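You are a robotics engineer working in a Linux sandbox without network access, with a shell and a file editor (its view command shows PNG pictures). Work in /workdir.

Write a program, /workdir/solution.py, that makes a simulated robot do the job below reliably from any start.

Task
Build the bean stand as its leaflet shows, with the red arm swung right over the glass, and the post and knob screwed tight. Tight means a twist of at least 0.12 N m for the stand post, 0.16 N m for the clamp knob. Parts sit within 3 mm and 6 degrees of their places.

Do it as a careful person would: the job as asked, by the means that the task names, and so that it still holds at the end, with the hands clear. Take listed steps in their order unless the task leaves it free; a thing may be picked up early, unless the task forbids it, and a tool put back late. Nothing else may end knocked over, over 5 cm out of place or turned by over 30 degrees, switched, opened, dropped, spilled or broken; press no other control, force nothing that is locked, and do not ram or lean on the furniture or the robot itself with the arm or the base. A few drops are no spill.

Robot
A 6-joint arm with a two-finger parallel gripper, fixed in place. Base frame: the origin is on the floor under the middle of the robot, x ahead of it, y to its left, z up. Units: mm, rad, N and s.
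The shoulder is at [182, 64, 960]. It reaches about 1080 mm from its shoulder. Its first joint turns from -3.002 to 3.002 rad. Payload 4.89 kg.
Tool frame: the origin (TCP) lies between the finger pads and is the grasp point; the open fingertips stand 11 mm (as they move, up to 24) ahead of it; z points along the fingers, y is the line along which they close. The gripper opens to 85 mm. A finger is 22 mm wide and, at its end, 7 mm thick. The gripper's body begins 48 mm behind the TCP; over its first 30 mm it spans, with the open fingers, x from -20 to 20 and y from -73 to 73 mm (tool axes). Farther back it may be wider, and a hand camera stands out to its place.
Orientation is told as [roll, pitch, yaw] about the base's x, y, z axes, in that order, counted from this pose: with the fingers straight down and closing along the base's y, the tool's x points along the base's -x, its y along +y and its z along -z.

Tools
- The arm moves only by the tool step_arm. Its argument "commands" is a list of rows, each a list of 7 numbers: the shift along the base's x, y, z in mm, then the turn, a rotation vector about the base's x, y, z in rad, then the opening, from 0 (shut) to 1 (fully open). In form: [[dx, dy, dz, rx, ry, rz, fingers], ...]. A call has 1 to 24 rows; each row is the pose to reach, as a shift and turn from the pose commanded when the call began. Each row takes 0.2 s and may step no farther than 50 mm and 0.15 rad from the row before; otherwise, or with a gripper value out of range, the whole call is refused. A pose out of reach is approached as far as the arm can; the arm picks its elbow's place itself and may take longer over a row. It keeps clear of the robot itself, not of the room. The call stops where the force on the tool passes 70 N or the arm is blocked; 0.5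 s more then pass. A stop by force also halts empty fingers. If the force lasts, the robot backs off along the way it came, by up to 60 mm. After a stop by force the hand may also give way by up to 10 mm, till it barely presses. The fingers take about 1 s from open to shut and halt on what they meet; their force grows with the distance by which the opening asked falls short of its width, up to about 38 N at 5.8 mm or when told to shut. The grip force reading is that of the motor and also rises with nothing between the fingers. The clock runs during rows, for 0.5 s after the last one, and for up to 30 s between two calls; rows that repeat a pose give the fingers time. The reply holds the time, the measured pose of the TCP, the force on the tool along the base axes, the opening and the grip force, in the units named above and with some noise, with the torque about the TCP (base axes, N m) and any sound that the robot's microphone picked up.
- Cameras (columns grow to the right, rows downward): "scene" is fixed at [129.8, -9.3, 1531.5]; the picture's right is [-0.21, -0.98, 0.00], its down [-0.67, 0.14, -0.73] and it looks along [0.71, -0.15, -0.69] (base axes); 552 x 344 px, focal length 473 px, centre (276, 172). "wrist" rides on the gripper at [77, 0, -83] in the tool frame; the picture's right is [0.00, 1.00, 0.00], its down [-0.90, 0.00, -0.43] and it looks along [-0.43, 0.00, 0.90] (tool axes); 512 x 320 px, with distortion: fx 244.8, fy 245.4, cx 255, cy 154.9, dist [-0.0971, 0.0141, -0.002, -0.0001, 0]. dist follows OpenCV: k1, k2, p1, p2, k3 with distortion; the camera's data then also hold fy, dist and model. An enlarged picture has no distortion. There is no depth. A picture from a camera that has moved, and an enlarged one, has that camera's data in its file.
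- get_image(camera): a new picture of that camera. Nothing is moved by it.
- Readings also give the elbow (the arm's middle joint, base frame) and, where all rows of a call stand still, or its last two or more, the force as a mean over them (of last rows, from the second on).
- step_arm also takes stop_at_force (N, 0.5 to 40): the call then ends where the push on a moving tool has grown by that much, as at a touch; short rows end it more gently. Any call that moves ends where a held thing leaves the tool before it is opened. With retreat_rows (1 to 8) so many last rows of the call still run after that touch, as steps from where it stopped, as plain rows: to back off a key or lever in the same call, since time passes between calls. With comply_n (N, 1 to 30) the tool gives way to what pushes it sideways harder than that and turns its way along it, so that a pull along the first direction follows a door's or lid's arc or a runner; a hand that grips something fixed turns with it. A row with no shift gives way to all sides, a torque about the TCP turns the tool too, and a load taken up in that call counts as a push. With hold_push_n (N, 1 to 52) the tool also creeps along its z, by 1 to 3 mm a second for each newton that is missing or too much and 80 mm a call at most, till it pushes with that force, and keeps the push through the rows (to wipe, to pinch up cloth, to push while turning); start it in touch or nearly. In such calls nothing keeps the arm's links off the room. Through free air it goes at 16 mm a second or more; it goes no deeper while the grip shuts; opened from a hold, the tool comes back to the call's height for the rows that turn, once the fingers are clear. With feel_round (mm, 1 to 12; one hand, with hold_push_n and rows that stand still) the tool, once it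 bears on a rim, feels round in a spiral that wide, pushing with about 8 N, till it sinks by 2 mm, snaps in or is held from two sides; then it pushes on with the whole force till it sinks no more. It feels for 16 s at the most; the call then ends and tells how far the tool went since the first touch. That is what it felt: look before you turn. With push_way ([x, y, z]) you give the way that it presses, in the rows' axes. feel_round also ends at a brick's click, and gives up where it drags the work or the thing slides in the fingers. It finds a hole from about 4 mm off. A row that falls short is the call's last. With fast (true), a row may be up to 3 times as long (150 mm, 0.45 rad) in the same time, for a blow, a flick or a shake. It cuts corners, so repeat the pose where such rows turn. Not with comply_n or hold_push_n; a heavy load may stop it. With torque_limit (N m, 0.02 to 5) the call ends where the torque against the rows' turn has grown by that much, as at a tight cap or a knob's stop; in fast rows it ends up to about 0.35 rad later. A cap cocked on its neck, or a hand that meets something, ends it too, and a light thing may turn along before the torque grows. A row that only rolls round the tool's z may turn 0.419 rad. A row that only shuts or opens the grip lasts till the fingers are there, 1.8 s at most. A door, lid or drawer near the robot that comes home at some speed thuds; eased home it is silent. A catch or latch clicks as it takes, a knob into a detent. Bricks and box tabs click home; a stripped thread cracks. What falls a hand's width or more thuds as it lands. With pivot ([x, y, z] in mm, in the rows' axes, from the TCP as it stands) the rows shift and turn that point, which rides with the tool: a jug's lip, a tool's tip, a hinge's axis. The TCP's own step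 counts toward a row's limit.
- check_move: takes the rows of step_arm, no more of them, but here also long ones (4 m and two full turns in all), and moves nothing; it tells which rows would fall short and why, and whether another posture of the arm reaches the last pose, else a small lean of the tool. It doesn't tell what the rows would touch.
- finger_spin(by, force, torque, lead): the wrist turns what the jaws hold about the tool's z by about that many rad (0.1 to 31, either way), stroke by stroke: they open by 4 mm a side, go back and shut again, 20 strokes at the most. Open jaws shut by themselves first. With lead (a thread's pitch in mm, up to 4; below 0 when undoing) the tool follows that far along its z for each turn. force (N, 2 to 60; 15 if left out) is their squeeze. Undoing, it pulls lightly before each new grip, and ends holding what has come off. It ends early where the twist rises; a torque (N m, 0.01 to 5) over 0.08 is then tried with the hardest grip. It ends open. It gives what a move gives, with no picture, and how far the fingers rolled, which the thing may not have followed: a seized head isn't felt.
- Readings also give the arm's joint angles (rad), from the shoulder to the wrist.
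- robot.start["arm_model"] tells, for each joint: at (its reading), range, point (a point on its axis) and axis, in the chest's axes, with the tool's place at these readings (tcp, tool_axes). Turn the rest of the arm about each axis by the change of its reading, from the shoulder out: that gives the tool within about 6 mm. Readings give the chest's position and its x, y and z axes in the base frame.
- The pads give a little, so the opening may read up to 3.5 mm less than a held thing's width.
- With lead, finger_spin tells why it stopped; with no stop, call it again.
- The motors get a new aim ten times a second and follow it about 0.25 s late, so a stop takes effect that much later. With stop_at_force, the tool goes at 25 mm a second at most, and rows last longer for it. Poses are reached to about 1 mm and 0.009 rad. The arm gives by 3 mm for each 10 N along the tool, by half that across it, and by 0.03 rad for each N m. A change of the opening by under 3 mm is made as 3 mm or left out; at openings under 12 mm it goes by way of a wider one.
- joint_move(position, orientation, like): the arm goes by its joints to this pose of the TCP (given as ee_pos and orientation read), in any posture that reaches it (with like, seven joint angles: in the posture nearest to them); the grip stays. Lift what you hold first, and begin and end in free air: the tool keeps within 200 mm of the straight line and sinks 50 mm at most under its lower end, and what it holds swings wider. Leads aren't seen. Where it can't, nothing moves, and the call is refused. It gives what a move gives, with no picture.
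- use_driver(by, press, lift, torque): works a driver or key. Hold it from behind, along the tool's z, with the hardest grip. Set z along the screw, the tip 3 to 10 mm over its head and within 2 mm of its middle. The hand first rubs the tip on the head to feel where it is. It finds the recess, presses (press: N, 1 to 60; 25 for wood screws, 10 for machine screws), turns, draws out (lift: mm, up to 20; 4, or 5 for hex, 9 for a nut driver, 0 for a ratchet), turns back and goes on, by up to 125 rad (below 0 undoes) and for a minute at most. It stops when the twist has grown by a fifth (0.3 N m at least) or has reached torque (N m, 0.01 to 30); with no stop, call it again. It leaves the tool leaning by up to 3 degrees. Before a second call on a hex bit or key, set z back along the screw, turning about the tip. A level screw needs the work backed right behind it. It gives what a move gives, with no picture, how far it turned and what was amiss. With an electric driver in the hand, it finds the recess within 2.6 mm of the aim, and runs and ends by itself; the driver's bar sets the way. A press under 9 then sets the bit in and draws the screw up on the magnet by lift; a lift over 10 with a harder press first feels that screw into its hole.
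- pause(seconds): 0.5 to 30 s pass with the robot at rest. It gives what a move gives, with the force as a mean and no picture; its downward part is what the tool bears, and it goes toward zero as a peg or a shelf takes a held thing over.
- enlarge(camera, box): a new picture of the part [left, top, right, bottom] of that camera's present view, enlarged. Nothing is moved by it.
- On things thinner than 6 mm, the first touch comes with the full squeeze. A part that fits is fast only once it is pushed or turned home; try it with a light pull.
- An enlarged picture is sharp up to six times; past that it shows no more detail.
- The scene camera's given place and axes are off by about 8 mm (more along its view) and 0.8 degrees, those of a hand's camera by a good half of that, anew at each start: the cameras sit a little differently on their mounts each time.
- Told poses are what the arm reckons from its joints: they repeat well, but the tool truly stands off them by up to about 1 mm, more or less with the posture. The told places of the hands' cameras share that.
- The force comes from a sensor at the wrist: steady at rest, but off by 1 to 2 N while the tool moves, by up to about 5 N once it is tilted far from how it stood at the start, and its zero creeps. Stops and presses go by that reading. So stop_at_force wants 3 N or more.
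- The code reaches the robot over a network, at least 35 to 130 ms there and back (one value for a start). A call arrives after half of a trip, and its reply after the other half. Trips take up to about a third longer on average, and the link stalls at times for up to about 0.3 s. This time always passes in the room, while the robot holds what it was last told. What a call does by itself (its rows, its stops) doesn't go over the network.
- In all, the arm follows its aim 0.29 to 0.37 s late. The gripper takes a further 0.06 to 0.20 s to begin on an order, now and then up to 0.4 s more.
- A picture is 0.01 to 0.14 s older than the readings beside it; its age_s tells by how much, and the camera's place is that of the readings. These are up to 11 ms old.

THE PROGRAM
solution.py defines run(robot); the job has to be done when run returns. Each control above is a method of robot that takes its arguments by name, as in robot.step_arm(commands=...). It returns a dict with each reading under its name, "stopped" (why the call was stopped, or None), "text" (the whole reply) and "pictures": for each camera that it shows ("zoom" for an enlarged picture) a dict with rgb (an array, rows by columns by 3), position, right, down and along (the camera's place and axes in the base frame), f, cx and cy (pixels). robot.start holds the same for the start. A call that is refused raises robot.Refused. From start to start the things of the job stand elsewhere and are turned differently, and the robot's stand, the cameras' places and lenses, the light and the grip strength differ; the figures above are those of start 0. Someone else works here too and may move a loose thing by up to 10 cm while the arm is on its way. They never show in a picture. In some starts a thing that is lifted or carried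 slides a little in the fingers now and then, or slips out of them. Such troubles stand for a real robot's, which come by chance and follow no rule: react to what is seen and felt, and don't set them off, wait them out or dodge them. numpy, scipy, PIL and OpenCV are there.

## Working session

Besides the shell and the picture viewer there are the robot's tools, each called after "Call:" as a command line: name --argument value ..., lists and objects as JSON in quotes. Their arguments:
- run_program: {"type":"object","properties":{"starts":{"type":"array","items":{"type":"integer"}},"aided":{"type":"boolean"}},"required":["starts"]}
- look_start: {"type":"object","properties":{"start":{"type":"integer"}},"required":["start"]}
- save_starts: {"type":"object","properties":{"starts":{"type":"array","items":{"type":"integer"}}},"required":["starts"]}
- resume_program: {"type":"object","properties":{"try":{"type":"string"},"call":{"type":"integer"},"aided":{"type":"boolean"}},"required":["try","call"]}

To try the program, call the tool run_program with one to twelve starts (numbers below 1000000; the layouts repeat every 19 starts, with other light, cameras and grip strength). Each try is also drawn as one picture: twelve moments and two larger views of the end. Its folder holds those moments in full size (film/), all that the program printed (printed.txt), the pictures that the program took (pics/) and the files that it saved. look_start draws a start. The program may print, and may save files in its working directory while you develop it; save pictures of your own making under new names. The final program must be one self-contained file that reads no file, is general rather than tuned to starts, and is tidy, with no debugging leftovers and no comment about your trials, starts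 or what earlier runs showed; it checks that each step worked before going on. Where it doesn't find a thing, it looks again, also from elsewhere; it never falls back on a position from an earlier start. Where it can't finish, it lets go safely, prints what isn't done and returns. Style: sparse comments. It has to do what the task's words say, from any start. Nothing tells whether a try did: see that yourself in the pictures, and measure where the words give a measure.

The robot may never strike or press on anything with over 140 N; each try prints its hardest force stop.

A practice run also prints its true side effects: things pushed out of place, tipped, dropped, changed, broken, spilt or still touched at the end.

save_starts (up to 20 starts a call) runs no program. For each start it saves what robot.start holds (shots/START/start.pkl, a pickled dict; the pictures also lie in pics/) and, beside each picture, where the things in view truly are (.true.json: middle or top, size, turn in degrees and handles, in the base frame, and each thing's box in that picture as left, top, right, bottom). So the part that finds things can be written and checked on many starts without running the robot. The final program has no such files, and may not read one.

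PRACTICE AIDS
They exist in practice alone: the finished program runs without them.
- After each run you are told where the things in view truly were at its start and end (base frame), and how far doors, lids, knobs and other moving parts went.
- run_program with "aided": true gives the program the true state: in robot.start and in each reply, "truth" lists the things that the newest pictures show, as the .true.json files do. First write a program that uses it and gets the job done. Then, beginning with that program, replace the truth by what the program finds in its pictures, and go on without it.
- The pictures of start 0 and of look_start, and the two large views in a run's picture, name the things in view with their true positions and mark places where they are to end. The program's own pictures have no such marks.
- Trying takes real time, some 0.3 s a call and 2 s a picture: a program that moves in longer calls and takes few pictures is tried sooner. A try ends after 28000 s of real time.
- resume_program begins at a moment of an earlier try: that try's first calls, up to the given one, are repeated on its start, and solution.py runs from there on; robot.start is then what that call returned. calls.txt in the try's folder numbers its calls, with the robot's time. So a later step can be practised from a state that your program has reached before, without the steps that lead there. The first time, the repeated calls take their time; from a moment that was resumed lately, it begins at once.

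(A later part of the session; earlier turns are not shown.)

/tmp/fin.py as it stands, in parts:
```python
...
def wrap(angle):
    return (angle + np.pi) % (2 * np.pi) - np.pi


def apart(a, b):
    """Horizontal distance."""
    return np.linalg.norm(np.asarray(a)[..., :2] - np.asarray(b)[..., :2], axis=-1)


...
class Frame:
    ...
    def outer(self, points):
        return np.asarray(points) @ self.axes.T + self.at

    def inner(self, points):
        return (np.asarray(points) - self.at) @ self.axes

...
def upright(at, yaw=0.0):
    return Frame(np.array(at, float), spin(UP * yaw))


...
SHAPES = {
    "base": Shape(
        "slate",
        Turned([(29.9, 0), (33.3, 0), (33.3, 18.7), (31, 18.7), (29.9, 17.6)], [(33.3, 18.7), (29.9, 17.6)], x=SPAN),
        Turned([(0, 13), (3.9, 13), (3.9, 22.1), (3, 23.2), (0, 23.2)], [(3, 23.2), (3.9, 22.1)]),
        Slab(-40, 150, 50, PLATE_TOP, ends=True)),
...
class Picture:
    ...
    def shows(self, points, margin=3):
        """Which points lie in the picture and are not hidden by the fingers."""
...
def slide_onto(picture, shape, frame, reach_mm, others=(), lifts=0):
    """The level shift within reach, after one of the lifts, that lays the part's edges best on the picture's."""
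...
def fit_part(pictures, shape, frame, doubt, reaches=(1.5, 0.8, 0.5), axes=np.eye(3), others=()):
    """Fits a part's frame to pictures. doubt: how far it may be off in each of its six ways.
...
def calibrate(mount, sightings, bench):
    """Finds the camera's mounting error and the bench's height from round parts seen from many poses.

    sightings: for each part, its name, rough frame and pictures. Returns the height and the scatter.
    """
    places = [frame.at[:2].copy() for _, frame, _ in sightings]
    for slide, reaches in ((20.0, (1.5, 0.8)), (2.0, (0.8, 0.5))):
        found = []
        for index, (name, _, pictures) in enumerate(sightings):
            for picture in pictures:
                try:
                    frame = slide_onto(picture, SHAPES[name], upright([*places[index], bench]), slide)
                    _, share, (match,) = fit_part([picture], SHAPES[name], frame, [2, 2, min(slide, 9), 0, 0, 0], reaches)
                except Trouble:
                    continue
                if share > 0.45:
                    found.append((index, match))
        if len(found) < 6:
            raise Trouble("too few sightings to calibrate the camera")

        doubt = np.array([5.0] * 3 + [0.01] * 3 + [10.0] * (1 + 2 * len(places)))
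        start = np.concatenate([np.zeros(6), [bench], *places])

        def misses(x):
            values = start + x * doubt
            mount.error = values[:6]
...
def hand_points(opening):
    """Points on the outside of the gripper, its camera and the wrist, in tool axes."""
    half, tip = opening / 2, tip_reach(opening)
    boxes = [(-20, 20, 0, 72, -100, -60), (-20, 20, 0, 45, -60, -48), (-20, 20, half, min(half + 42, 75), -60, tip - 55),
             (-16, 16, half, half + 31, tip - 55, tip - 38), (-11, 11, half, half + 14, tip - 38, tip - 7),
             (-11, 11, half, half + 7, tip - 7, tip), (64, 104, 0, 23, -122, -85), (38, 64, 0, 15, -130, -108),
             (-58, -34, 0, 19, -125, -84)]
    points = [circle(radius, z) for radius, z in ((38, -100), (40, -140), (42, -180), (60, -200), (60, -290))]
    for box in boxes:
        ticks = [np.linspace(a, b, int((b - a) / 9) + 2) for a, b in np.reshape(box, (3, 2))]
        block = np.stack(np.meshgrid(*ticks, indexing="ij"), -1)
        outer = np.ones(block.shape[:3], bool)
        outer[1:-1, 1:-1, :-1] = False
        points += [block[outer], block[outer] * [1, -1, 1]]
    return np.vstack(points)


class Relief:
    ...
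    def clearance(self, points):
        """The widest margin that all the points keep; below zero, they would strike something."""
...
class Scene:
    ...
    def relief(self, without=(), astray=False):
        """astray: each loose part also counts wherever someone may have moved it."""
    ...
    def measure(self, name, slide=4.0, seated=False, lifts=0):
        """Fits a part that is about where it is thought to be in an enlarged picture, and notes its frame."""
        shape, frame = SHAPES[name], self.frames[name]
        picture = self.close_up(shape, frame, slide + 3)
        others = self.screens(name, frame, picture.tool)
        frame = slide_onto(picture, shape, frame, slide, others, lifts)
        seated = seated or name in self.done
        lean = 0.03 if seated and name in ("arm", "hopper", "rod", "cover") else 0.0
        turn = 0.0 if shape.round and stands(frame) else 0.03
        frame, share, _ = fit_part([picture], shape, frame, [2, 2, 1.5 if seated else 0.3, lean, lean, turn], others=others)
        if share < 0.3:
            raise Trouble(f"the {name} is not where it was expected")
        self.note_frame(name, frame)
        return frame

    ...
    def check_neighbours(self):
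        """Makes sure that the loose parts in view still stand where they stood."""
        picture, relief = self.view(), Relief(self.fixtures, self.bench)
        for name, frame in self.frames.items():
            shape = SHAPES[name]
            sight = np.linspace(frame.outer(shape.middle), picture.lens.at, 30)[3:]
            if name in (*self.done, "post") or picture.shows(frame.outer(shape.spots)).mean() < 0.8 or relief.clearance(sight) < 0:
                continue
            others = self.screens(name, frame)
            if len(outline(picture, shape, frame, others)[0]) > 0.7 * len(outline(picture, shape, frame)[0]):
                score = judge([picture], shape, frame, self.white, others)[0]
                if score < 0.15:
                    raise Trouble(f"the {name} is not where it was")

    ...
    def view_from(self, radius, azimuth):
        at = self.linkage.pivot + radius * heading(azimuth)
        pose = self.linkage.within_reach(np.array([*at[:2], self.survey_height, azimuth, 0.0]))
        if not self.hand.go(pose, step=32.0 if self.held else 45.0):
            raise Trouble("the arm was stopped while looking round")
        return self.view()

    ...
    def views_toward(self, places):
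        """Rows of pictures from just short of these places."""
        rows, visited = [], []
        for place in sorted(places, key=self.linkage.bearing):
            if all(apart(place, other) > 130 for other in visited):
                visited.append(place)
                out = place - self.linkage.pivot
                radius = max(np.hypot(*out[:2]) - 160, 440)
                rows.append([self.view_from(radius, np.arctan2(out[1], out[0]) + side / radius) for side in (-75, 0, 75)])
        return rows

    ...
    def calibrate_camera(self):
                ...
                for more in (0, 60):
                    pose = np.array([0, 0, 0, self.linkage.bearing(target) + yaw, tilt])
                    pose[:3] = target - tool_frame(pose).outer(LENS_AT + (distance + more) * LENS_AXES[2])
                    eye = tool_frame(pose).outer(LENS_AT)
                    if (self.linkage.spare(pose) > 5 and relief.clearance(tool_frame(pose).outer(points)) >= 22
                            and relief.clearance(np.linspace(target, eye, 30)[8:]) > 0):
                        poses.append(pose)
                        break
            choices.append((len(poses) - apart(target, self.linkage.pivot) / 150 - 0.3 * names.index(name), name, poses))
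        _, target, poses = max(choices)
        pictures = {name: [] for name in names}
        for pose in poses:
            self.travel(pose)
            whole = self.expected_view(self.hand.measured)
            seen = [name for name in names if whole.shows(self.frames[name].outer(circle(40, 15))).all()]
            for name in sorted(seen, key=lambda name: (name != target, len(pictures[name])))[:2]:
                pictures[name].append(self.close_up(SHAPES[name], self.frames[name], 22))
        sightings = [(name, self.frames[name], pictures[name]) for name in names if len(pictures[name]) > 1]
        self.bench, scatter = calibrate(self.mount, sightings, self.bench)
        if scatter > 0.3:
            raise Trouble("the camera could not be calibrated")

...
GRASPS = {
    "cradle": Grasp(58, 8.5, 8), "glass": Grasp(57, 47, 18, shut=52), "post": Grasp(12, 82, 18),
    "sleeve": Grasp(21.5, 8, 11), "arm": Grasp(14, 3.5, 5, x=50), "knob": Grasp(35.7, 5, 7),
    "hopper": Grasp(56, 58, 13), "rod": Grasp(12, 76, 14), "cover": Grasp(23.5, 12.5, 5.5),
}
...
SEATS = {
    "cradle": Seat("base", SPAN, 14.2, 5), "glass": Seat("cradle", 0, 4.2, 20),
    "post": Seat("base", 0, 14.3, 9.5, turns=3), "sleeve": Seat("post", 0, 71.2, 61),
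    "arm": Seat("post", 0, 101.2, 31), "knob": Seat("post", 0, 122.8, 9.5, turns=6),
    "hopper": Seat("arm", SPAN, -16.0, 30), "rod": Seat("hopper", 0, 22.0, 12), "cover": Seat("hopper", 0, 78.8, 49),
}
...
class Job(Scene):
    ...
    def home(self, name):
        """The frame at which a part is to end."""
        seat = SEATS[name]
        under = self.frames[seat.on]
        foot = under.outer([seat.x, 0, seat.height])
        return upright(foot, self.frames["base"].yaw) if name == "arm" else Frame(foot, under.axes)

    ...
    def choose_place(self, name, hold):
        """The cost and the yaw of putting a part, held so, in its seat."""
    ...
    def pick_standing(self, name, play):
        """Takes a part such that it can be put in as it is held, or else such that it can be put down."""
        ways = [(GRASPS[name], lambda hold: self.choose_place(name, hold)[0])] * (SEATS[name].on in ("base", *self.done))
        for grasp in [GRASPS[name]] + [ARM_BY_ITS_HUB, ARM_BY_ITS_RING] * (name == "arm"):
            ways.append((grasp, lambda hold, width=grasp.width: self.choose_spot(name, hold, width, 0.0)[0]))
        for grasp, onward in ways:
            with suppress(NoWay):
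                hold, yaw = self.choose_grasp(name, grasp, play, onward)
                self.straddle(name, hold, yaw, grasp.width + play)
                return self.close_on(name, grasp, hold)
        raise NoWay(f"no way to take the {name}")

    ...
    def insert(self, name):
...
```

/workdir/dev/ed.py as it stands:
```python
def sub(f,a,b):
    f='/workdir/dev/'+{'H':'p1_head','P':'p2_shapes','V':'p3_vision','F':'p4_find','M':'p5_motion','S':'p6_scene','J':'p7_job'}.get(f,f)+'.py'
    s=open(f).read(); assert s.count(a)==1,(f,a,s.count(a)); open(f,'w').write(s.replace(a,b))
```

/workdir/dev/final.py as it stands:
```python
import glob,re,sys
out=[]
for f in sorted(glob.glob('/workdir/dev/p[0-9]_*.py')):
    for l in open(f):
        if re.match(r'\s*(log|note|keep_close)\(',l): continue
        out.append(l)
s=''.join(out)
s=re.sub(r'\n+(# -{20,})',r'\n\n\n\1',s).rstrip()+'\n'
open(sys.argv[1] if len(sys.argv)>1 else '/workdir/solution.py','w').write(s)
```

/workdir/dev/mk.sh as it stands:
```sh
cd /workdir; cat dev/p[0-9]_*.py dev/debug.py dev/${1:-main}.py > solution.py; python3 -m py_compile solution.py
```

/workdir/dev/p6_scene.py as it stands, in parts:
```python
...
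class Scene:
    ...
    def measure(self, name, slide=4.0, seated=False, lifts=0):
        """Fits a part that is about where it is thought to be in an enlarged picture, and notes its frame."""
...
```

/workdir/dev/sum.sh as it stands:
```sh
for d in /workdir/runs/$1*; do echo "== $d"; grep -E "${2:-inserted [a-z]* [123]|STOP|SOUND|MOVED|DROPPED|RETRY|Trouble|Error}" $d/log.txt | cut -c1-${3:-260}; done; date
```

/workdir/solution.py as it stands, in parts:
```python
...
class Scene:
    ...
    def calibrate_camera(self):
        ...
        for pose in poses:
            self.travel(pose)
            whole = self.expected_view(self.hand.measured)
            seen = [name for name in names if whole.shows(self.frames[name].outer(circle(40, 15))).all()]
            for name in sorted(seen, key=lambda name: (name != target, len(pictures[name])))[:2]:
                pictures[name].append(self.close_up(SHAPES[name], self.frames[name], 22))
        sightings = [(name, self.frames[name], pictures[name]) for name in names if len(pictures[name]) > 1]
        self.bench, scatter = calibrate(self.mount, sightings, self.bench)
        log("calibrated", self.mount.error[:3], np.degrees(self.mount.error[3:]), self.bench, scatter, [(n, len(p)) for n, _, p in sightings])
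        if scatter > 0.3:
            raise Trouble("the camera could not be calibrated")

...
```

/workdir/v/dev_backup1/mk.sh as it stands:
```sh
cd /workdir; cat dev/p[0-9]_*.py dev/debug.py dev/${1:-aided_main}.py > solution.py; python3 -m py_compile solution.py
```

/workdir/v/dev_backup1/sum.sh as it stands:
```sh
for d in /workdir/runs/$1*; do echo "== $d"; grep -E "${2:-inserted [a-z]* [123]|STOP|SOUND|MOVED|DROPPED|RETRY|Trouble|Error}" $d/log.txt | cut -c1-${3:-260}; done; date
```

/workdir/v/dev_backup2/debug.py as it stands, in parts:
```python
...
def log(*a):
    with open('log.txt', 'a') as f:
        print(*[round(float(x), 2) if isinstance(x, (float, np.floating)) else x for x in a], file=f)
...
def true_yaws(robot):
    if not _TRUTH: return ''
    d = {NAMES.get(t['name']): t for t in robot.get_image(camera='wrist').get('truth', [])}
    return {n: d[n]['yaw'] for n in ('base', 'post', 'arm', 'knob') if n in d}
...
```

```bash
cd /workdir && python3 - <<'E'
import sys; sys.path.insert(0,'dev')
from ed import sub
sub('V','''        for index, (name, _, pictures) in enumerate(sightings):
            for picture in pictures:
                try:
                    frame = slide_onto(picture, SHAPES[name], upright([*places[index], bench]), slide)
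                    _, share, (match,) = fit_part([picture], SHAPES[name], frame, [2, 2, min(slide, 9), 0, 0, 0], reaches)
                except Trouble:
                    continue
                if share > 0.45:
                    found.append((index, match))
''','''        for index, (shape, _, pictures) in enumerate(sightings):
            for picture in pictures:
                with suppress(Trouble):
                    frame = slide_onto(picture, shape, upright([*places[index], bench]), slide)
                    _, share, (match,) = fit_part([picture], shape, frame, [2, 2, min(slide, 9), 0, 0, 0], reaches)
                    if share > 0.45:
                        found.append((index, match))
''')
sub('V','sightings: for each part, its name, rough frame and pictures.','sightings: for each part, its shape, rough frame and pictures.')
sub('S','sightings = [(name, self.frames[name], pictures[name]) for name in names if len(pictures[name]) > 1]','sightings = [(SHAPES[name], self.frames[name], pictures[name]) for name in names if len(pictures[name]) > 1]')
sub('S','[(n, len(p)) for n, _, p in sightings])','[len(p) for n, _, p in sightings])')
sub('M','''    boxes = [(-20, 20, 0, 72, -100, -60), (-20, 20, 0, 45, -60, -48), (-20, 20, half, min(half + 42, 75), -60, tip - 55),
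             (-16, 16, half, half + 31, tip - 55, tip - 38), (-11, 11, half, half + 14, tip - 38, tip - 7),
             (-11, 11, half, half + 7, tip - 7, tip), (64, 104, 0, 23, -122, -85), (38, 64, 0, 15, -130, -108),
             (-58, -34, 0, 19, -125, -84)]
''','''    boxes = [(-20, 20, 0, 72, -100, -60), (-20, 20, 0, 45, -60, -48),
             (-20, 20, half, min(half + 42, 75), -60, tip - 55), (-16, 16, half, half + 31, tip - 55, tip - 38),
             (-11, 11, half, half + 14, tip - 38, tip - 7), (-11, 11, half, half + 7, tip - 7, tip),
             (64, 104, 0, 23, -122, -85), (38, 64, 0, 15, -130, -108), (-58, -34, 0, 19, -125, -84)]
''')
sub('S','''        frame, share, _ = fit_part([picture], shape, frame, [2, 2, 1.5 if seated else 0.3, lean, lean, turn], others=others)
''','''        doubt = [2, 2, 1.5 if seated else 0.3, lean, lean, turn]
        frame, share, _ = fit_part([picture], shape, frame, doubt, others=others)
''')
sub('S','''            if name in (*self.done, "post") or picture.shows(frame.outer(shape.spots)).mean() < 0.8 or relief.clearance(sight) < 0:
                continue
''','''            in_view = picture.shows(frame.outer(shape.spots)).mean() >= 0.8 and relief.clearance(sight) >= 0
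            if name in (*self.done, "post") or not in_view:
                continue
''')
sub('S','''                radius = max(np.hypot(*out[:2]) - 160, 440)
                rows.append([self.view_from(radius, np.arctan2(out[1], out[0]) + side / radius) for side in (-75, 0, 75)])
''','''                radius, azimuth = max(np.hypot(*out[:2]) - 160, 440), np.arctan2(out[1], out[0])
                rows.append([self.view_from(radius, azimuth + side / radius) for side in (-75, 0, 75)])
''')
sub('S','''            choices.append((len(poses) - apart(target, self.linkage.pivot) / 150 - 0.3 * names.index(name), name, poses))
''','''            merit = len(poses) - apart(target, self.linkage.pivot) / 150 - 0.3 * names.index(name)
            choices.append((merit, name, poses))
''')
sub('J','''        ways = [(GRASPS[name], lambda hold: self.choose_place(name, hold)[0])] * (SEATS[name].on in ("base", *self.done))
''','''        ways = []
        if SEATS[name].on in ("base", *self.done):
            ways.append((GRASPS[name], lambda hold: self.choose_place(name, hold)[0]))
''')
E
python3 dev/final.py /tmp/fin.py; awk 'length>120 {print FILENAME": "FNR": "$0}' /tmp/fin.py
cat > dev/unused.py <<'E'
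import ast,sys,re
src=open(sys.argv[1]).read(); tree=ast.parse(src)
words=re.findall(r'[A-Za-z_]\w*',src)
from collections import Counter
c=Counter(words)
for n in ast.walk(tree):
    if isinstance(n,(ast.FunctionDef,ast.ClassDef)) and c[n.name]<2: print('unused def',n.name)
    if isinstance(n,(ast.Import,ast.ImportFrom)):
        for a in n.names:
            if c[a.asname or a.name]<2: print('unused import',a.name)
    if isinstance(n,ast.FunctionDef):
        st={x.id for x in ast.walk(n) if isinstance(x,ast.Name) and isinstance(x.ctx,ast.Store)}|{a.arg for a in n.args.args}
        ld={x.id for x in ast.walk(n) if isinstance(x,ast.Name) and isinstance(x.ctx,ast.Load)}
        for v in st-ld-{'_','self'}: print('unused var',n.name,v)
    if isinstance(n,ast.Attribute) and isinstance(n.ctx,ast.Store) and c[n.attr]<2: print('unused attr',n.attr)
for n in tree.body:
    if isinstance(n,ast.Assign):
        for x in ast.walk(n):
            if isinstance(x,ast.Name) and isinstance(x.ctx,ast.Store) and c[x.id]<2: print('unused const',x.id)
E
python3 dev/unused.py /tmp/fin.py; sh dev/mk.sh; tail -8 solution.py
```

```text
unused def __matmul__
unused var edges eye
unused var insert frame
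            return out
        return call
_run = run
def run(robot):
    try:
        _run(Spy(robot))
    except Exception as e:
        log(traceback.format_exc()); print('FAILED', repr(e))
```

```bash
cd /workdir && python3 - <<'E'
import sys; sys.path.insert(0,'dev')
from ed import sub
sub('J','''        frame = self.measure(name, 3.0, seated=True)
        log("placed", name, frame.at - home.at, np.degrees(frame.axes[:2, 2]), np.degrees(wrap(frame.yaw - home.yaw)), self.frames["base"].inner(frame.at), true_yaws(self.robot))
''','''        self.measure(name, 3.0, seated=True)
        log("placed", name, (frame := self.frames[name]).at - home.at, np.degrees(frame.axes[:2, 2]), np.degrees(wrap(frame.yaw - home.yaw)), self.frames["base"].inner(frame.at), true_yaws(self.robot))
''')
E
cp -r dev v/dev_backup3; sh dev/mk.sh; df -h /workdir | tail -1; du -sh runs
```

```text
/dev/vda        252G  5.5G   76G   7% /
4.1G	runs
```

Call:
run_program --starts '[57,58,59,60]'

```text
start 57: the program ran to its end; ended at 911 s after 493 calls; force stops 0; side effects: none; picture: runs/033_start57/film.png
truly, at the start (base frame, mm): stand base middle [928.0, 89.0, 741.0], turned -51.0 degrees; glass cradle middle [988.0, -206.0, 742.0], turned -1.0 degrees; measuring glass middle [1019.0, -63.0, 763.0], turned -11.0 degrees; spacer sleeve middle [940.0, -95.0, 745.0], turned 146.0 degrees; swing arm middle [806.0, 40.0, 741.0], turned -70.0 degrees; bean hopper middle [641.0, 1.0, 772.0], turned -46.0 degrees; stopper rod middle [720.0, 140.0, 806.0], turned -45.0 degrees; hopper cover middle [759.0, -117.0, 742.0], turned -127.0 degrees; stand post middle [679.0, 99.0, 800.0], turned -45.0 degrees; clamp knob middle [690.0, -80.0, 741.0], turned -118.0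 degrees; dome night light middle [407.0, 293.0, 773.0], turned -45.0 degrees; yellow bulb adapter middle [463.0, 350.0, 777.0], turned -45.0 degrees; red bulb middle [467.0, 233.0, 772.0], turned -45.0 degrees; blue bulb middle [524.0, 289.0, 772.0], turned -45.0 degrees; blue bulb adapter middle [528.0, 172.0, 777.0], turned -45.0 degrees; green bulb adapter middle [585.0, 228.0, 777.0], turned -45.0 degrees
truly, at the end (base frame, mm): stand base middle [928.0, 90.0, 741.0], turned -51.0 degrees; glass cradle middle [956.0, 56.0, 756.0], turned 14.0 degrees; measuring glass middle [956.0, 56.0, 781.0], turned -4.0 degrees; spacer sleeve middle [894.0, 133.0, 830.0], turned 148.0 degrees; swing arm middle [927.0, 91.0, 854.0], turned -51.0 degrees; bean hopper middle [956.0, 55.0, 868.0], turned -39.0 degrees; stopper rod middle [956.0, 54.0, 900.0], turned -51.0 degrees; hopper cover middle [957.0, 54.0, 917.0], turned -112.0 degrees; stand post middle [894.0, 132.0, 810.0], turned -64.0 degrees; clamp knob middle [894.0, 132.0, 878.0], turned -101.0 degrees; bean stand leaflet middle [1056.0, 215.0, 863.0], turned -45.0 degrees
truly, parts that move: brown mailer left inner wall turns from 90 (shut) to 0 (open) degrees: 0 at the start, 0 to 0 on the way, 0 at the end; brown mailer left wall top turns from 90 (shut) to 0 (open) degrees: 0 at the start, 0 to 0 on the way, 0 at the end; brown mailer left outer wall turns from 90 (shut) to 0 (open) degrees: -0 at the start, -0 to -0 on the way, -0 at the end; brown mailer left front ear turns from 90 (shut) to 0 (open) degrees: -0 at the start, -0 to -0 on the way, -0 at the end
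The bean stand is built.

start 58: the program ran to its end; ended at 918 s after 476 calls; force stops 0; side effects: none; picture: runs/033_start58/film.png
truly, at the start (base frame, mm): stand base middle [796.0, 103.0, 741.0], turned -57.0 degrees; glass cradle middle [967.0, -42.0, 742.0], turned 51.0 degrees; measuring glass middle [856.0, -104.0, 763.0], turned -6.0 degrees; spacer sleeve middle [685.0, 327.0, 745.0], turned -40.0 degrees; swing arm middle [744.0, -8.0, 741.0], turned -43.0 degrees; bean hopper middle [609.0, 39.0, 772.0], turned 7.0 degrees; stopper rod middle [614.0, 175.0, 806.0], turned -45.0 degrees; hopper cover middle [782.0, -162.0, 742.0], turned 143.0 degrees; stand post middle [573.0, 134.0, 800.0], turned -45.0 degrees; clamp knob middle [703.0, -85.0, 741.0], turned -122.0 degrees
truly, at the end (base frame, mm): stand base middle [796.0, 103.0, 741.0], turned -57.0 degrees; glass cradle middle [821.0, 65.0, 756.0], turned 57.0 degrees; measuring glass middle [821.0, 66.0, 781.0], turned 6.0 degrees; spacer sleeve middle [766.0, 149.0, 830.0], turned -77.0 degrees; swing arm middle [795.0, 104.0, 854.0], turned -57.0 degrees; bean hopper middle [821.0, 65.0, 868.0], turned 10.0 degrees; stopper rod middle [822.0, 65.0, 900.0], turned -55.0 degrees; hopper cover middle [823.0, 64.0, 917.0], turned 161.0 degrees; stand post middle [766.0, 149.0, 810.0], turned -58.0 degrees; clamp knob middle [766.0, 149.0, 878.0], turned -104.0 degrees; bean stand leaflet middle [952.0, 239.0, 863.0], turned -45.0 degrees; lens box middle [986.0, -173.0, 739.0], turned 43.0 degrees
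truly, parts that move: brown mailer left inner wall turns from 90 (shut) to 0 (open) degrees: 0 at the start, 0 to 0 on the way, 0 at the end; brown mailer left wall top turns from 90 (shut) to 0 (open) degrees: 0 at the start, 0 to 0 on the way, 0 at the end; brown mailer left front ear turns from 90 (shut) to 0 (open) degrees: -0 at the start, -0 to -0 on the way, -0 at the end; brown mailer left outer wall turns from 90 (shut) to 0 (open) degrees: -0 at the start, -0 to -0 on the way, -0 at the end; brown mailer left lid wing turns from 90 (shut) to 0 (open) degrees: 0 at the start, 0 to 0 on the way, 0 at the end; brown mailer left back ear turns from 90 (shut) to 0 (open) degrees: 0 at the start, 0 to 0 on the way, 0 at the end
The bean stand is built.

start 59: the program ran to its end; ended at 910 s after 454 calls; force stops 0; side effects: none; picture: runs/033_start59/film.png
truly, at the start (base frame, mm): stand base middle [869.0, -2.0, 741.0], turned -50.0 degrees; glass cradle middle [999.0, -150.0, 742.0], turned -169.0 degrees; measuring glass middle [842.0, -130.0, 763.0], turned 124.0 degrees; spacer sleeve middle [724.0, 14.0, 745.0], turned -174.0 degrees; swing arm middle [683.0, -67.0, 741.0], turned -45.0 degrees; bean hopper middle [666.0, 215.0, 772.0], turned -55.0 degrees; stopper rod middle [649.0, 69.0, 806.0], turned -45.0 degrees; hopper cover middle [877.0, -272.0, 742.0], turned 2.0 degrees; stand post middle [608.0, 28.0, 800.0], turned -45.0 degrees; clamp knob middle [725.0, -210.0, 741.0], turned 147.0 degrees; yellow bulb adapter middle [392.0, 279.0, 777.0], turned -45.0 degrees; blue bulb middle [453.0, 218.0, 772.0], turned -45.0 degrees; dome night light middle [336.0, 223.0, 773.0], turned -45.0 degrees; red bulb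 middle [397.0, 162.0, 772.0], turned -45.0 degrees; green bulb adapter middle [514.0, 158.0, 777.0], turned -45.0 degrees; blue bulb adapter middle [457.0, 101.0, 777.0], turned -45.0 degrees
truly, at the end (base frame, mm): stand base middle [869.0, -2.0, 741.0], turned -50.0 degrees; glass cradle middle [899.0, -36.0, 756.0], turned -101.0 degrees; measuring glass middle [899.0, -36.0, 781.0], turned 132.0 degrees; spacer sleeve middle [834.0, 40.0, 830.0], turned 20.0 degrees; swing arm middle [868.0, 0.0, 854.0], turned -49.0 degrees; bean hopper middle [899.0, -36.0, 868.0], turned -38.0 degrees; stopper rod middle [899.0, -36.0, 900.0], turned -50.0 degrees; hopper cover middle [900.0, -36.0, 917.0], turned 18.0 degrees; stand post middle [833.0, 40.0, 810.0], turned -70.0 degrees; clamp knob middle [834.0, 40.0, 878.0], turned 169.0 degrees; bean stand leaflet middle [959.0, 162.0, 863.0], turned -45.0 degrees; lens box middle [1022.0, -279.0, 739.0], turned 43.0 degrees
truly, parts that move: brown mailer left inner wall turns from 90 (shut) to 0 (open) degrees: 0 at the start, 0 to 0 on the way, 0 at the end; brown mailer left wall top turns from 90 (shut) to 0 (open) degrees: 0 at the start, 0 to 0 on the way, 0 at the end; brown mailer left front ear turns from 90 (shut) to 0 (open) degrees: -0 at the start, -0 to -0 on the way, -0 at the end; brown mailer left outer wall turns from 90 (shut) to 0 (open) degrees: -0 at the start, -0 to -0 on the way, -0 at the end; brown mailer left back ear turns from 90 (shut) to 0 (open) degrees: 0 at the start, 0 to 0 on the way, 0 at the end; brown mailer left lid wing turns from 90 (shut) to 0 (open) degrees: 0 at the start, 0 to 0 on the way, 0 at the end
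The bean stand is built.

start 60: the program ran to its end; ended at 1045 s after 508 calls; force stops 0; side effects: none; picture: runs/033_start60/film.png
truly, at the start (base frame, mm): stand base middle [770.0, 41.0, 741.0], turned -36.0 degrees; glass cradle middle [894.0, -58.0, 742.0], turned 134.0 degrees; measuring glass middle [904.0, -204.0, 763.0], turned -97.0 degrees; spacer sleeve middle [559.0, -82.0, 745.0], turned -108.0 degrees; swing arm middle [692.0, -104.0, 741.0], turned 57.0 degrees; bean hopper middle [642.0, -24.0, 772.0], turned 124.0 degrees; stopper rod middle [578.0, 69.0, 806.0], turned -45.0 degrees; hopper cover middle [769.0, -267.0, 742.0], turned 42.0 degrees; stand post middle [537.0, 28.0, 800.0], turned -45.0 degrees; clamp knob middle [619.0, -199.0, 741.0], turned -161.0 degrees; green bulb adapter middle [443.0, 158.0, 777.0], turned -45.0 degrees; blue bulb adapter middle [387.0, 101.0, 777.0], turned -45.0 degrees; blue bulb middle [383.0, 218.0, 772.0], turned -45.0 degrees; red bulb middle [326.0, 162.0, 772.0], turned -45.0 degrees; yellow bulb adapter middle [322.0, 279.0, 777.0], turned -45.0 degrees; dome night light middle [265.0, 223.0, 773.0], turned -45.0 degrees
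truly, at the end (base frame, mm): stand base middle [770.0, 41.0, 741.0], turned -36.0 degrees; glass cradle middle [807.0, 14.0, 756.0], turned 145.0 degrees; measuring glass middle [807.0, 15.0, 781.0], turned -86.0 degrees; spacer sleeve middle [726.0, 74.0, 830.0], turned -7.0 degrees; swing arm middle [768.0, 42.0, 854.0], turned -37.0 degrees; bean hopper middle [806.0, 14.0, 868.0], turned -177.0 degrees; stopper rod middle [808.0, 13.0, 900.0], turned -47.0 degrees; hopper cover middle [808.0, 14.0, 917.0], turned 63.0 degrees; stand post middle [726.0, 74.0, 810.0], turned -84.0 degrees; clamp knob middle [726.0, 73.0, 878.0], turned -133.0 degrees; bean stand leaflet middle [926.0, 134.0, 863.0], turned -45.0 degrees
truly, parts that move: brown mailer left inner wall turns from 90 (shut) to 0 (open) degrees: 0 at the start, 0 to 0 on the way, 0 at the end; brown mailer left wall top turns from 90 (shut) to 0 (open) degrees: 0 at the start, 0 to 0 on the way, 0 at the end; brown mailer left outer wall turns from 90 (shut) to 0 (open) degrees: -0 at the start, -0 to -0 on the way, -0 at the end; brown mailer left front ear turns from 90 (shut) to 0 (open) degrees: -0 at the start, -0 to -0 on the way, -0 at the end; brown mailer left back ear turns from 90 (shut) to 0 (open) degrees: 0 at the start, 0 to 0 on the way, 0 at the end; brown mailer front wall turns from 90 (shut) to 0 (open) degrees: 0 at the start, 0 to 0 on the way, 0 at the end
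Trouble: too few sightings to calibrate the camera.
Trouble: the hopper is not where it was expected.
The bean stand is built.
```

```bash
cd /workdir && sh dev/sum.sh 033; head -60 runs/033_start60/log.txt | cut -c1-220
```

```text
== /workdir/runs/033_start57
== /workdir/runs/033_start58
== /workdir/runs/033_start59
== /workdir/runs/033_start60
RETRY Trouble('too few sightings to calibrate the camera') 76.4 [ 731.27 -235.22  964.58    2.26    0.45] 
STOP 181 finger_spin 382.6 [725.3, 73.1, 835.6] the twist at the wrist rose to the torque asked for
RETRY Trouble('the hopper is not where it was expected') 844.1 [641.2  -24.   880.68  -0.27   0.  ] 
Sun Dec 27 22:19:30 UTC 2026
bench 743.73 [138.71 148.32 152.21]
  find hopper [0.6  0.43] [632.   -26.   743.73]
  find cradle [0.61] [874.8  -58.   743.73]
  find cover [0.56] [ 753.2  -262.    743.73]
  find knob [0.49] [ 607.2  -196.    743.73]
  find sleeve [0.59] [548.8  -82.8  743.73]
  find rod [0.38 0.3 ] [570.    64.8  767.73]
  find glass [0.34 0.18 0.17 0.13] [ 884.8  -200.8   743.73]
  find post [0.35 0.24 0.18 0.12] [525.6   24.8  746.73]
RETRY Trouble('too few sightings to calibrate the camera') 76.4 [ 731.27 -235.22  964.58    2.26    0.45] 
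bench 741.31 [147.41 158.75 162.5 ]
  find hopper [0.68 0.5 ] [632.   -26.   741.31]
  find cradle [0.66] [876.8  -58.8  741.31]
  find cover [0.58] [ 754.8  -263.2   741.31]
  find knob [0.57] [ 607.2  -197.2   741.31]
  find sleeve [0.65] [548.8  -83.2  741.31]
  find rod [0.4  0.27] [570.    64.8  765.31]
  find glass [0.37 0.15] [ 886.8  -202.    741.31]
  find post [0.42 0.2  0.12] [526.    25.2  744.31]
calibrated [2.73 5.37 2.51] [-0.34  0.01  0.13] 730.71 0.11 [10, 3]
  find base [0.65 0.47 0.37 0.34] [725.3   72.71 730.71]
  find hopper [0.75 0.68] [641.2  -24.   730.71]
  find cradle [0.74] [892.8  -58.   730.71]
  find cover [0.63] [ 768.   -267.2   730.71]
  find arm [0.61 0.32] [ 662.2  -148.15  730.71]
  find knob [0.64] [ 616.8  -198.8   730.71]
  find sleeve [0.7] [557.2  -82.   730.71]
  find rod [0.46 0.27] [577.2   68.8  754.71]
  find glass [0.42 0.18 0.13 0.06] [ 900.8  -204.    730.71]
  find post [0.46 0.29] [537.2   28.   733.71]
  find base [0.68] [725.71  74.07 730.71]
  find hopper [0.75] [641.2  -24.   730.71]
  find cradle [0.77] [893.6  -58.   730.71]
  find cover [0.59] [ 768.   -267.2   730.71]
  find arm [0.66] [ 662.2  -148.15  730.71]
  find knob [0.64] [ 616.8  -198.8   730.71]
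  find sleeve [0.71] [557.2  -82.   730.71]
  find rod [0.47 0.46 0.27] [577.2   68.8  754.71]
  find glass [0.44 0.43 0.18 0.1 ] [ 902.   -203.2   730.71]
  find post [0.46 0.46 0.26] [537.2   28.   733.71]
  [1] measure cradle [894.49 -57.53 730.97] 0.95 [0. 0.] [0.89 0.47 0.26]
  neighbour cradle 0.77
  [2] measure cradle [894.26 -57.71 731.27] 0.94 [0. 0.] [-0.24 -0.18  0.3 ]
gripped cradle [ 0.22 -0.01 -0.3 ] 57.4 37.5 [-0.23  0.  ]
  [3] measure base [725.51  73.64 730.73] 0.92 [0. 0.] [-0.21 -0.42  0.02]
  [4] hold cradle [850.8   12.88 776.38] 0.86 [ 0.41 -0.05  0.14] [-0.1  -0.11 -0.  ]
  [5] hold cradle [805.59  14.39 753.89] 0.85 [ 0.17 -0.   -0.15] [-0.08  0.1  -0.  ]
over seat cradle [-0.84 -0.24  3.95] [-0.03  0.  ]
inserted cradle 0 [-0.4  -0.3   0.35] [0.5, -0.6, 0.5]
  [6] measure cradle [806.33  14.44 745.4 ] 0.9 [0. 0.] [ 0.11 -0.16  0.47]
placed cradle [ 0.11 -0.16  0.47] [0. 0.] 0.0 [100.18  -0.07  14.67] 
  [7] measure glass [ 904.13 -204.14  731.14] 0.59 [0. 0.] [ 2.13 -0.94  0.42]
  neighbour glass 0.63
  [8] measure glass [ 903.94 -204.24  731.51] 0.56 [0. 0.] [-0.18 -0.1   0.37]
gripped glass [-0.06  0.37 -0.16] 55.5 10.9 [-0.39  0.  ]
  [9] measure cradle [806.38  14.61 744.86] 0.99 [0. 0.] [ 0.05  0.17 -0.54]
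  [10] hold glass [841.77  44.39 785.15] 0.37 [0.25 0.05 0.  ] [-0.    0.27  0.  ]
  [11] hold glass [807.27  15.14 771.96] 0.48 [-0.77  0.34  1.32] [-0.21 -0.63  0.  ]
over seat glass [0.42 0.07 2.97] [-0.16 -0.  ]
inserted glass 0 [ 0.21  0.72 -1.24] [-0.4, 0.8, 5.9]
```

View /workdir/runs/033_start60/film.png

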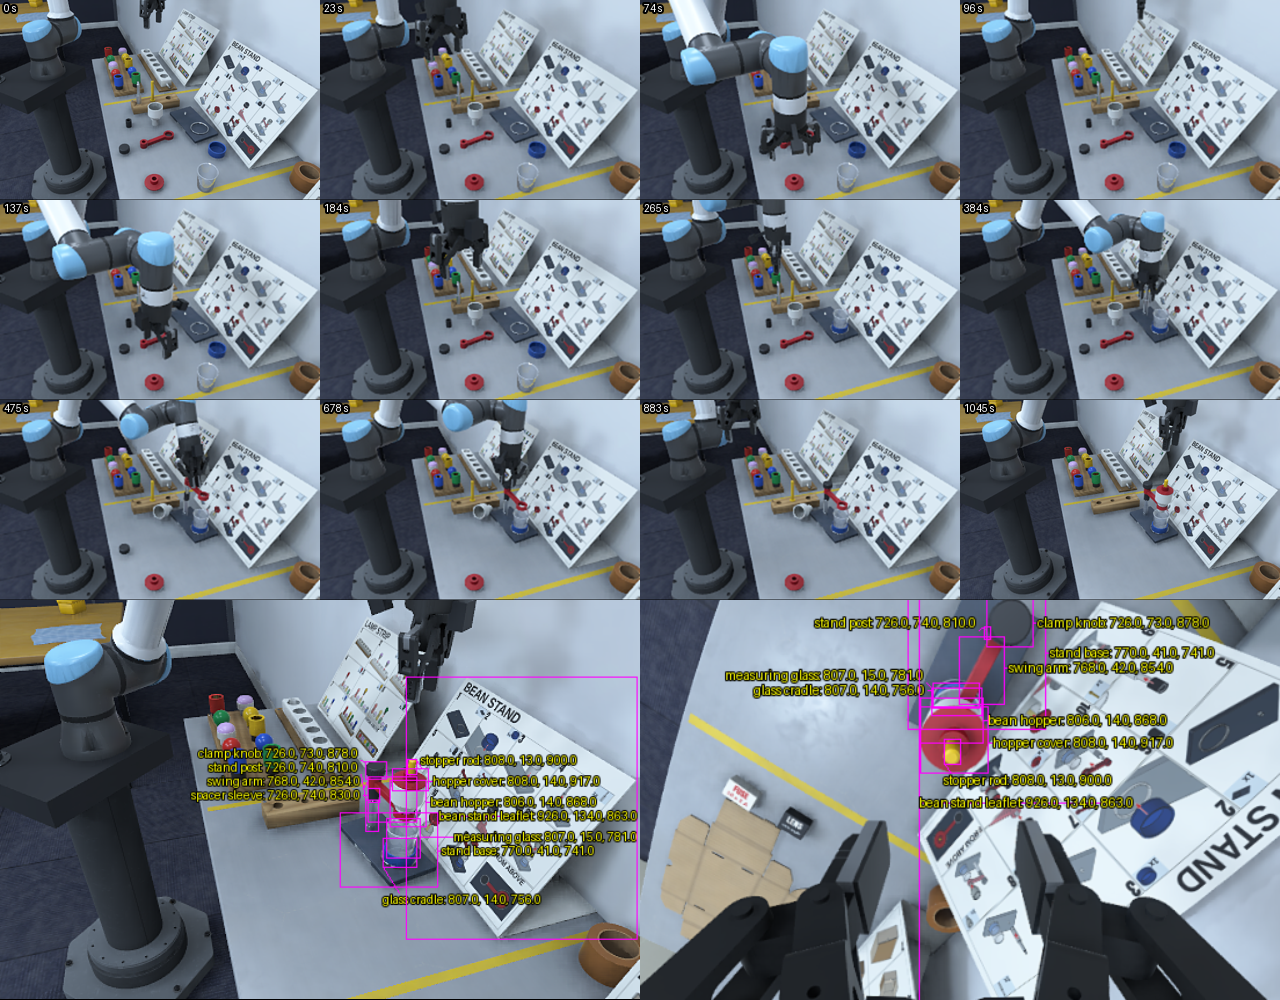

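```bash
cd /workdir && sed -n 60,175p runs/033_start60/log.txt | cut -c1-220; ls runs/033_start60/film runs/033_start60 | head -120 | tr '\n' ' '
```

```text
inserted glass 0 [ 0.21  0.72 -1.24] [-0.4, 0.8, 5.9]
  [12] measure glass [806.12  15.32 750.06] 0.59 [0. 0.] [-0.25  0.71  1.  ]
placed glass [-0.25  0.71  1.  ] [0. 0.] 0.0 [99.5   0.53 19.33] 
  [13] measure post [537.58  28.73 733.84] 0.63 [0. 0.] [0.38 0.73 0.13]
  neighbour arm 0.5
  neighbour knob 0.77
  neighbour sleeve 0.77
  neighbour rod 0.58
  [14] measure post [538.32  28.67 734.32] 0.47 [0. 0.] [ 0.74 -0.07  0.48]
gripped post [ 0.01 -1.04 -0.12] 11.8 38.5 [0.42 0.  ]
  [15] measure base [724.89  73.5  730.83] 0.71 [0. 0.] [-0.62 -0.14  0.1 ]
  [16] hold post [769.5   71.35 744.78] 0.78 [ 3.19  0.99 29.39] [-0.4   1.23  0.01]
  [17] hold post [724.21  73.33 754.41] 0.74 [ 0.27  0.2  -0.92] [-0.17 -0.12  0.  ]
over seat post [-1.33 -0.23 -0.13] [-0.09 -0.02]
inserted post 0 [0.11 0.89 4.37] [0.8, -0.3, 0.1]
['fingers rolled: 15.603', 'strokes: 7'] [725.1   72.9  880.4    0.01  -0.03]
['fingers rolled: 1.449', 'strokes: 2'] [724.8   72.7  880.1   -1.45   0.  ]
  [18] measure post [725.78  74.13 746.5 ] 0.72 [0. 0.] [0.89 0.63 1.37]
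placed post [0.89 0.63 1.37] [0. 0.] 0.0 [ 0.35  1.03 15.67] 
  [19] measure post [724.77  73.61 747.26] 0.77 [0. 0.] [-1.01 -0.52  0.76]
STOP 181 finger_spin 382.6 [725.3, 73.1, 835.6] the twist at the wrist rose to the torque asked for
['strokes: 3', 'stopped: the twist at the wrist rose to the torque asked for'] [725.3   73.1  835.6   -1.62   0.  ]
  twist [0.   0.18 0.18 0.16 0.22] 5 [1.1, -0.3, -0.3]
tightened post 
  [20] measure base [724.97  73.05 730.74] 0.7 [0. 0.] [ 0.08 -0.46 -0.08]
  [21] measure post [725.29  73.15 746.29] 0.76 [0. 0.] [0.32 0.1  1.25]
placed post [0.32 0.1  1.25]
  [22] measure sleeve [558.59 -81.59 730.85] 0.99 [0. 0.] [1.39 0.41 0.14]
  neighbour cover 0.68
  neighbour arm 0.76
  neighbour sleeve 0.75
  [23] measure sleeve [558.39 -81.67 731.1 ] 0.92 [0. 0.] [-0.2  -0.08  0.25]
gripped sleeve [-0.25 -0.37 -0.46] 20.7 38.9 [-1.86  0.  ]
  [24] measure post [725.26  73.69 746.45] 0.81 [0. 0.] [-0.03  0.55  0.16]
  [25] hold sleeve [771.13  68.4  896.67] 0.92 [-0.48 -0.04 -2.87] [-0.01  0.31  0.  ]
  [26] hold sleeve [725.39  73.58 883.25] 0.92 [ 0.24 -0.04 -0.38] [-0.02 -0.12  0.  ]
over seat sleeve [-0.48 -0.1   4.44] [-0.09 -0.01]
inserted sleeve 0 [ 0.22  0.1  -1.36] [1.0, -0.6, 0.6]
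  [27] measure sleeve [725.17  74.24 817.39] 0.85 [0. 0.] [-0.1   0.54 -0.26]
placed sleeve [-0.1   0.54 -0.26] [0. 0.] 0.0 [-0.54  1.08 86.65] 
  [28] measure arm [ 663.55 -148.21  730.89] 0.95 [0. 0.] [ 1.36 -0.07  0.18]
  neighbour arm 0.69
  neighbour rod 0.39
  [29] measure arm [ 663.38 -148.28  731.09] 0.96 [0. 0.] [-0.18 -0.07  0.2 ]
gripped arm [-0.19 -0.01 -0.35] 14.1 38.7 [ 1.   -0.42]
  [30] measure base [725.39  74.88 730.72] 0.38 [0. 0.] [ 0.43  1.83 -0.03]
  [31] measure post [725.02  74.75 746.05] 0.84 [0. 0.] [-0.67 -0.77 -0.38]
  [32] hold arm [755.02 114.61 888.02] 0.89 [ 3.11 -0.06  5.54] [-0.02  0.25 -0.  ]
  [33] hold arm [725.49  74.8  882.69] 0.87 [ 0.15 -0.08 -0.15] [-0.01  0.39 -0.  ]
over seat arm [-0.1   0.29  4.34] [-0.64 -0.42]
inserted arm 0 [ 0.05 -0.73 -1.95] [0.5, -2.2, 2.9]
  [34] measure arm [725.44  73.99 847.32] 0.54 [ 0.73 -0.64] [ 0.42 -0.76  0.07]
placed arm [ 0.42 -0.76  0.07] [ 0.73 -0.64] 0.1 [  0.57  -0.68 116.6 ] 
  [35] measure knob [ 618.76 -198.91  730.66] 0.79 [0. 0.] [ 1.96 -0.11 -0.05]
  neighbour knob 0.75
  [36] measure knob [ 618.82 -198.81  730.75] 0.71 [0. 0.] [0.07 0.1  0.09]
gripped knob [-0.38 -0.08  0.3 ] 35.5 38.1 [-0.57  0.  ]
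  [37] measure post [725.37  73.77 746.37] 0.66 [0. 0.] [ 0.35 -0.98  0.32]
  [38] hold knob [770.5   71.22 893.84] 0.83 [-0.22 -0.03  0.03] [-0.01  0.06  0.  ]
  [39] hold knob [725.26  74.06 882.43] 0.76 [ 0.1  -0.04 -0.12] [0.   0.11 0.  ]
over seat knob [-0.53  0.07  3.88] [-0.09 -0.  ]
inserted knob 0 [-0.47 -0.54  7.08] [0.9, -0.1, 0.5]
['fingers rolled: 15.603', 'strokes: 7'] [725.7   73.5  901.5    0.02   0.01]
['fingers rolled: 15.603', 'strokes: 7'] [725.7   73.5  899.2    0.12   0.02]
['fingers rolled: 4.695', 'strokes: 3'] [725.9   74.3  898.4   -1.41   0.02]
  twist on [0.02 0.04 0.01 0.06 0.04 0.07 0.06 0.05 0.04 0.04 0.06 0.06 0.05 0.04] [1.9, 0.0, 0.0]
  twist [0.07 0.06 0.05 0.04 0.04 0.06 0.06 0.05 0.04 0.04 0.01 0.01 0.06 0.13] 21 [1.2, 0.0, -0.2]
  [40] measure knob [725.57  73.77 868.51] 0.6 [0. 0.] [ 0.2  -0.   -0.65]
placed knob [ 0.2  -0.   -0.65] [0. 0.] 0.0 [  0.8   -0.79 137.8 ] 
  [41] measure base [725.36  74.77 730.82] 0.55 [0. 0.] [-0.03 -0.11  0.1 ]
  [42] measure arm [725.48  74.52 846.75] 0.92 [ 1.91 -1.15] [0.07 0.64 0.33]
arm off by 5.39 
  [43] measure arm [725.49  74.53 846.6 ] 0.91 [ 2.02 -1.1 ] [ 0.01  0.   -0.15]
  [44] measure base [725.41  74.77 730.89] 0.6 [0. 0.] [0.05 0.   0.08]
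  [45] measure arm [725.6   74.29 845.52] 0.91 [ 1.48 -0.84] [ 0.06 -0.24 -0.16]
arm off by -0.05 
  [46] measure knob [725.75  73.69 867.88] 0.64 [0. 0.] [ 0.16  0.03 -0.82]
  twist [0.   0.19 0.24 0.27] 4 [1.4, 0.3, 2.5]
tightened knob 
  [47] measure base [725.23  73.47 730.83] 0.64 [0. 0.] [-0.18 -1.3  -0.06]
  [48] measure knob [725.88  73.58 869.05] 0.57 [0. 0.] [ 0.67  1.22 -0.23]
placed knob [ 0.67  1.22 -0.23]
  [49] measure base [725.44  74.78 730.88] 0.63 [0. 0.] [0.21 1.31 0.05]
  [50] measure arm [725.82  74.31 844.85] 0.9 [ 1.28 -0.38] [0.19 0.   0.34]
arm off by 0.35 
  [51] measure hopper [638.03 -27.5  724.71] 0.08 [0. 0.] [-3.17 -3.5  -6.  ]
RETRY Trouble('the hopper is not where it was expected') 844.1 [641.2  -24.   880.68  -0.27   0.  ] 
  find base [0.46 0.43 0.16 0.14] [725.23  74.5  730.88]
  find cover [0.64] [ 768.   -267.2   730.71]
  find rod [0.45 0.44 0.26] [577.2   68.8  754.71]
  find base [0.46 0.42 0.16 0.14] [725.23  74.5  730.88]
  find cover [0.64] [ 768.   -267.2   730.71]
  find rod [0.45 0.44 0.25] [577.2   68.8  754.71]
  relocate hopper [(0.66, array([646.,  48., 755.]), 73), (0.3, array([644.,  33., 773.]), 180), (0.25, array([641.,   5., 759.]), 90), (0.16, array([638.,  20., 773.]), 0), (0.16, array([661.,  21., 759.]), 90), (0.14, 
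  [52] close hopper [651.5   88.44 741.61] 0.6 0.58 120.79 71.6
  [53] close hopper [656.3   90.54 756.67] 0.24 0.19 -61.63 88.04
  [54] close hopper [651.07  88.83 742.67] 0.53 0.59 86.29 72.68
  [55] close hopper [664.08  -2.3  750.62] 0.27 0.18 -65.46 74.26
  [56] close hopper [643.86  33.6  816.57] 0.18 0.17 -98.16 179.47
gripped hopper [-0.28  0.31  0.01] 55.5 38.8 [-1.71  0.65]
  [57] hold hopper [ 678.74 -128.01  781.65] 0.58 [-0.88 -0.26 -0.48] [ 0.03 -0.18 -0.02]
set down hopper [ 1.07 -0.84 -0.02] 0.48 [-0.42 -0.6 ]
  [58] measure hopper [ 678.95 -128.17  730.92] 0.73 [0. 0.] [ 0.69 -0.13  0.21]
  [59] measure hopper [ 679.1  -127.93  730.77] 0.49 [0. 0.] [ 0.14  0.24 -0.15]
gripped hopper [-0.04 -0.47 -0.44] 55.5 38.4 [-0.42  0.  ]
  [60] measure arm [725.5   74.45 845.22] 0.96 [ 0.92 -0.22] [-0.12  0.42  0.36]
  [61] hold hopper [850.03   7.78 872.24] 0.69 [ 0.75 -0.03 -0.86] [-0.03 -0.08 -0.  ]
  [62] hold hopper [805.93  14.98 861.44] 0.66 [0.04 0.03 0.01] [0.   0.02 0.  ]
over seat hopper [-0.38  0.09  3.67] [-0.16  0.  ]
inserted hopper 0 [ 0.35 -0.19 -1.03] [1.0, 0.2, 5.3]
  [63] measure hopper [804.56  16.06 826.8 ] 0.67 [ 1.81 -1.51] [-0.82  1.34 -0.9 ]
placed hopper [-0.82  1.34 -0.9 ] [ 1.81 -1.51] 0.01 [98.53 -0.63 95.92] 
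  [64] measure rod [578.42  69.79 754.73] 0.75 [0. 0.] [1.22 0.99 0.02]
  neighbour rod 0.48
  [65] measure rod [578.28  69.38 754.89] 0.73 [0. 0.] [-0.14 -0.41  0.17]
gripped rod [-1.13 -1.05  0.61] 11.8 38.8 [-0.13  0.  ]
runs/033_start60: again3.pkl again4.pkl again5.pkl calls.txt close051.pkl film film.png log.txt n001_measure_cradle.jpg n002_measure_cradle.jpg n003_measure_base.jpg n004_hold_cradle.jpg n005_hold_cradle.jpg n006_measure_cradle.jpg n007_measure_glass.jpg n008_measure_glass.jpg n009_measure_cradle.jpg n010_hold_glass.jpg n011_hold_glass.jpg n012_measure_glass.jpg n013_measure_post.jpg n014_measure_post.jpg n015_measure_base.jpg n016_hold_post.jpg n017_hold_post.jpg n018_measure_post.jpg n019_measure_post.jpg n020_measure_base.jpg n021_measure_post.jpg n022_measure_sleeve.jpg n023_measure_sleeve.jpg n024_measure_post.jpg n025_hold_sleeve.jpg n026_hold_sleeve.jpg n027_measure_sleeve.jpg n028_measure_arm.jpg n029_measure_arm.jpg n030_measure_base.jpg n031_measure_post.jpg n032_hold_arm.jpg n033_hold_arm.jpg n034_measure_arm.jpg n035_measure_knob.jpg n036_measure_knob.jpg n037_measure_post.jpg n038_hold_knob.jpg n039_hold_knob.jpg n040_measure_knob.jpg n041_measure_base.jpg n042_measure_arm.jpg n043_measure_arm.jpg n044_measure_base.jpg n045_measure_arm.jpg n046_measure_knob.jpg n047_measure_base.jpg n048_measure_knob.jpg n049_measure_base.jpg n050_measure_arm.jpg n051_measure_hopper.jpg n052_close_hopper.jpg n053_close_hopper.jpg n054_close_hopper.jpg n055_close_hopper.jpg n056_close_hopper.jpg n057_hold_hopper.jpg n058_measure_hopper.jpg n059_measure_hopper.jpg n060_measure_arm.jpg n061_hold_hopper.jpg n062_hold_hopper.jpg n063_measure_hopper.jpg n064_measure_rod.jpg n065_measure_rod.jpg n066_measure_hopper.jpg n067_hold_rod.jpg n068_hold_rod.jpg n069_measure_rod.jpg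 n070_measure_cover.jpg n071_measure_cover.jpg n072_measure_hopper.jpg n073_measure_rod.jpg n074_hold_cover.jpg n075_hold_cover.jpg n076_measure_cover.jpg n077_measure_base.jpg n078_measure_cover.jpg pics printed.txt solution.py survey2.pkl texts.txt  runs/033_start60/film: 00_0s.png 01_23s.png 02_74s.png 03_96s.png 04_137s.png 05_184s.png 06_265s.png 07_384s.png 08_475s.png 09_678s.png 10_883s.png 11_1045s.png 
```

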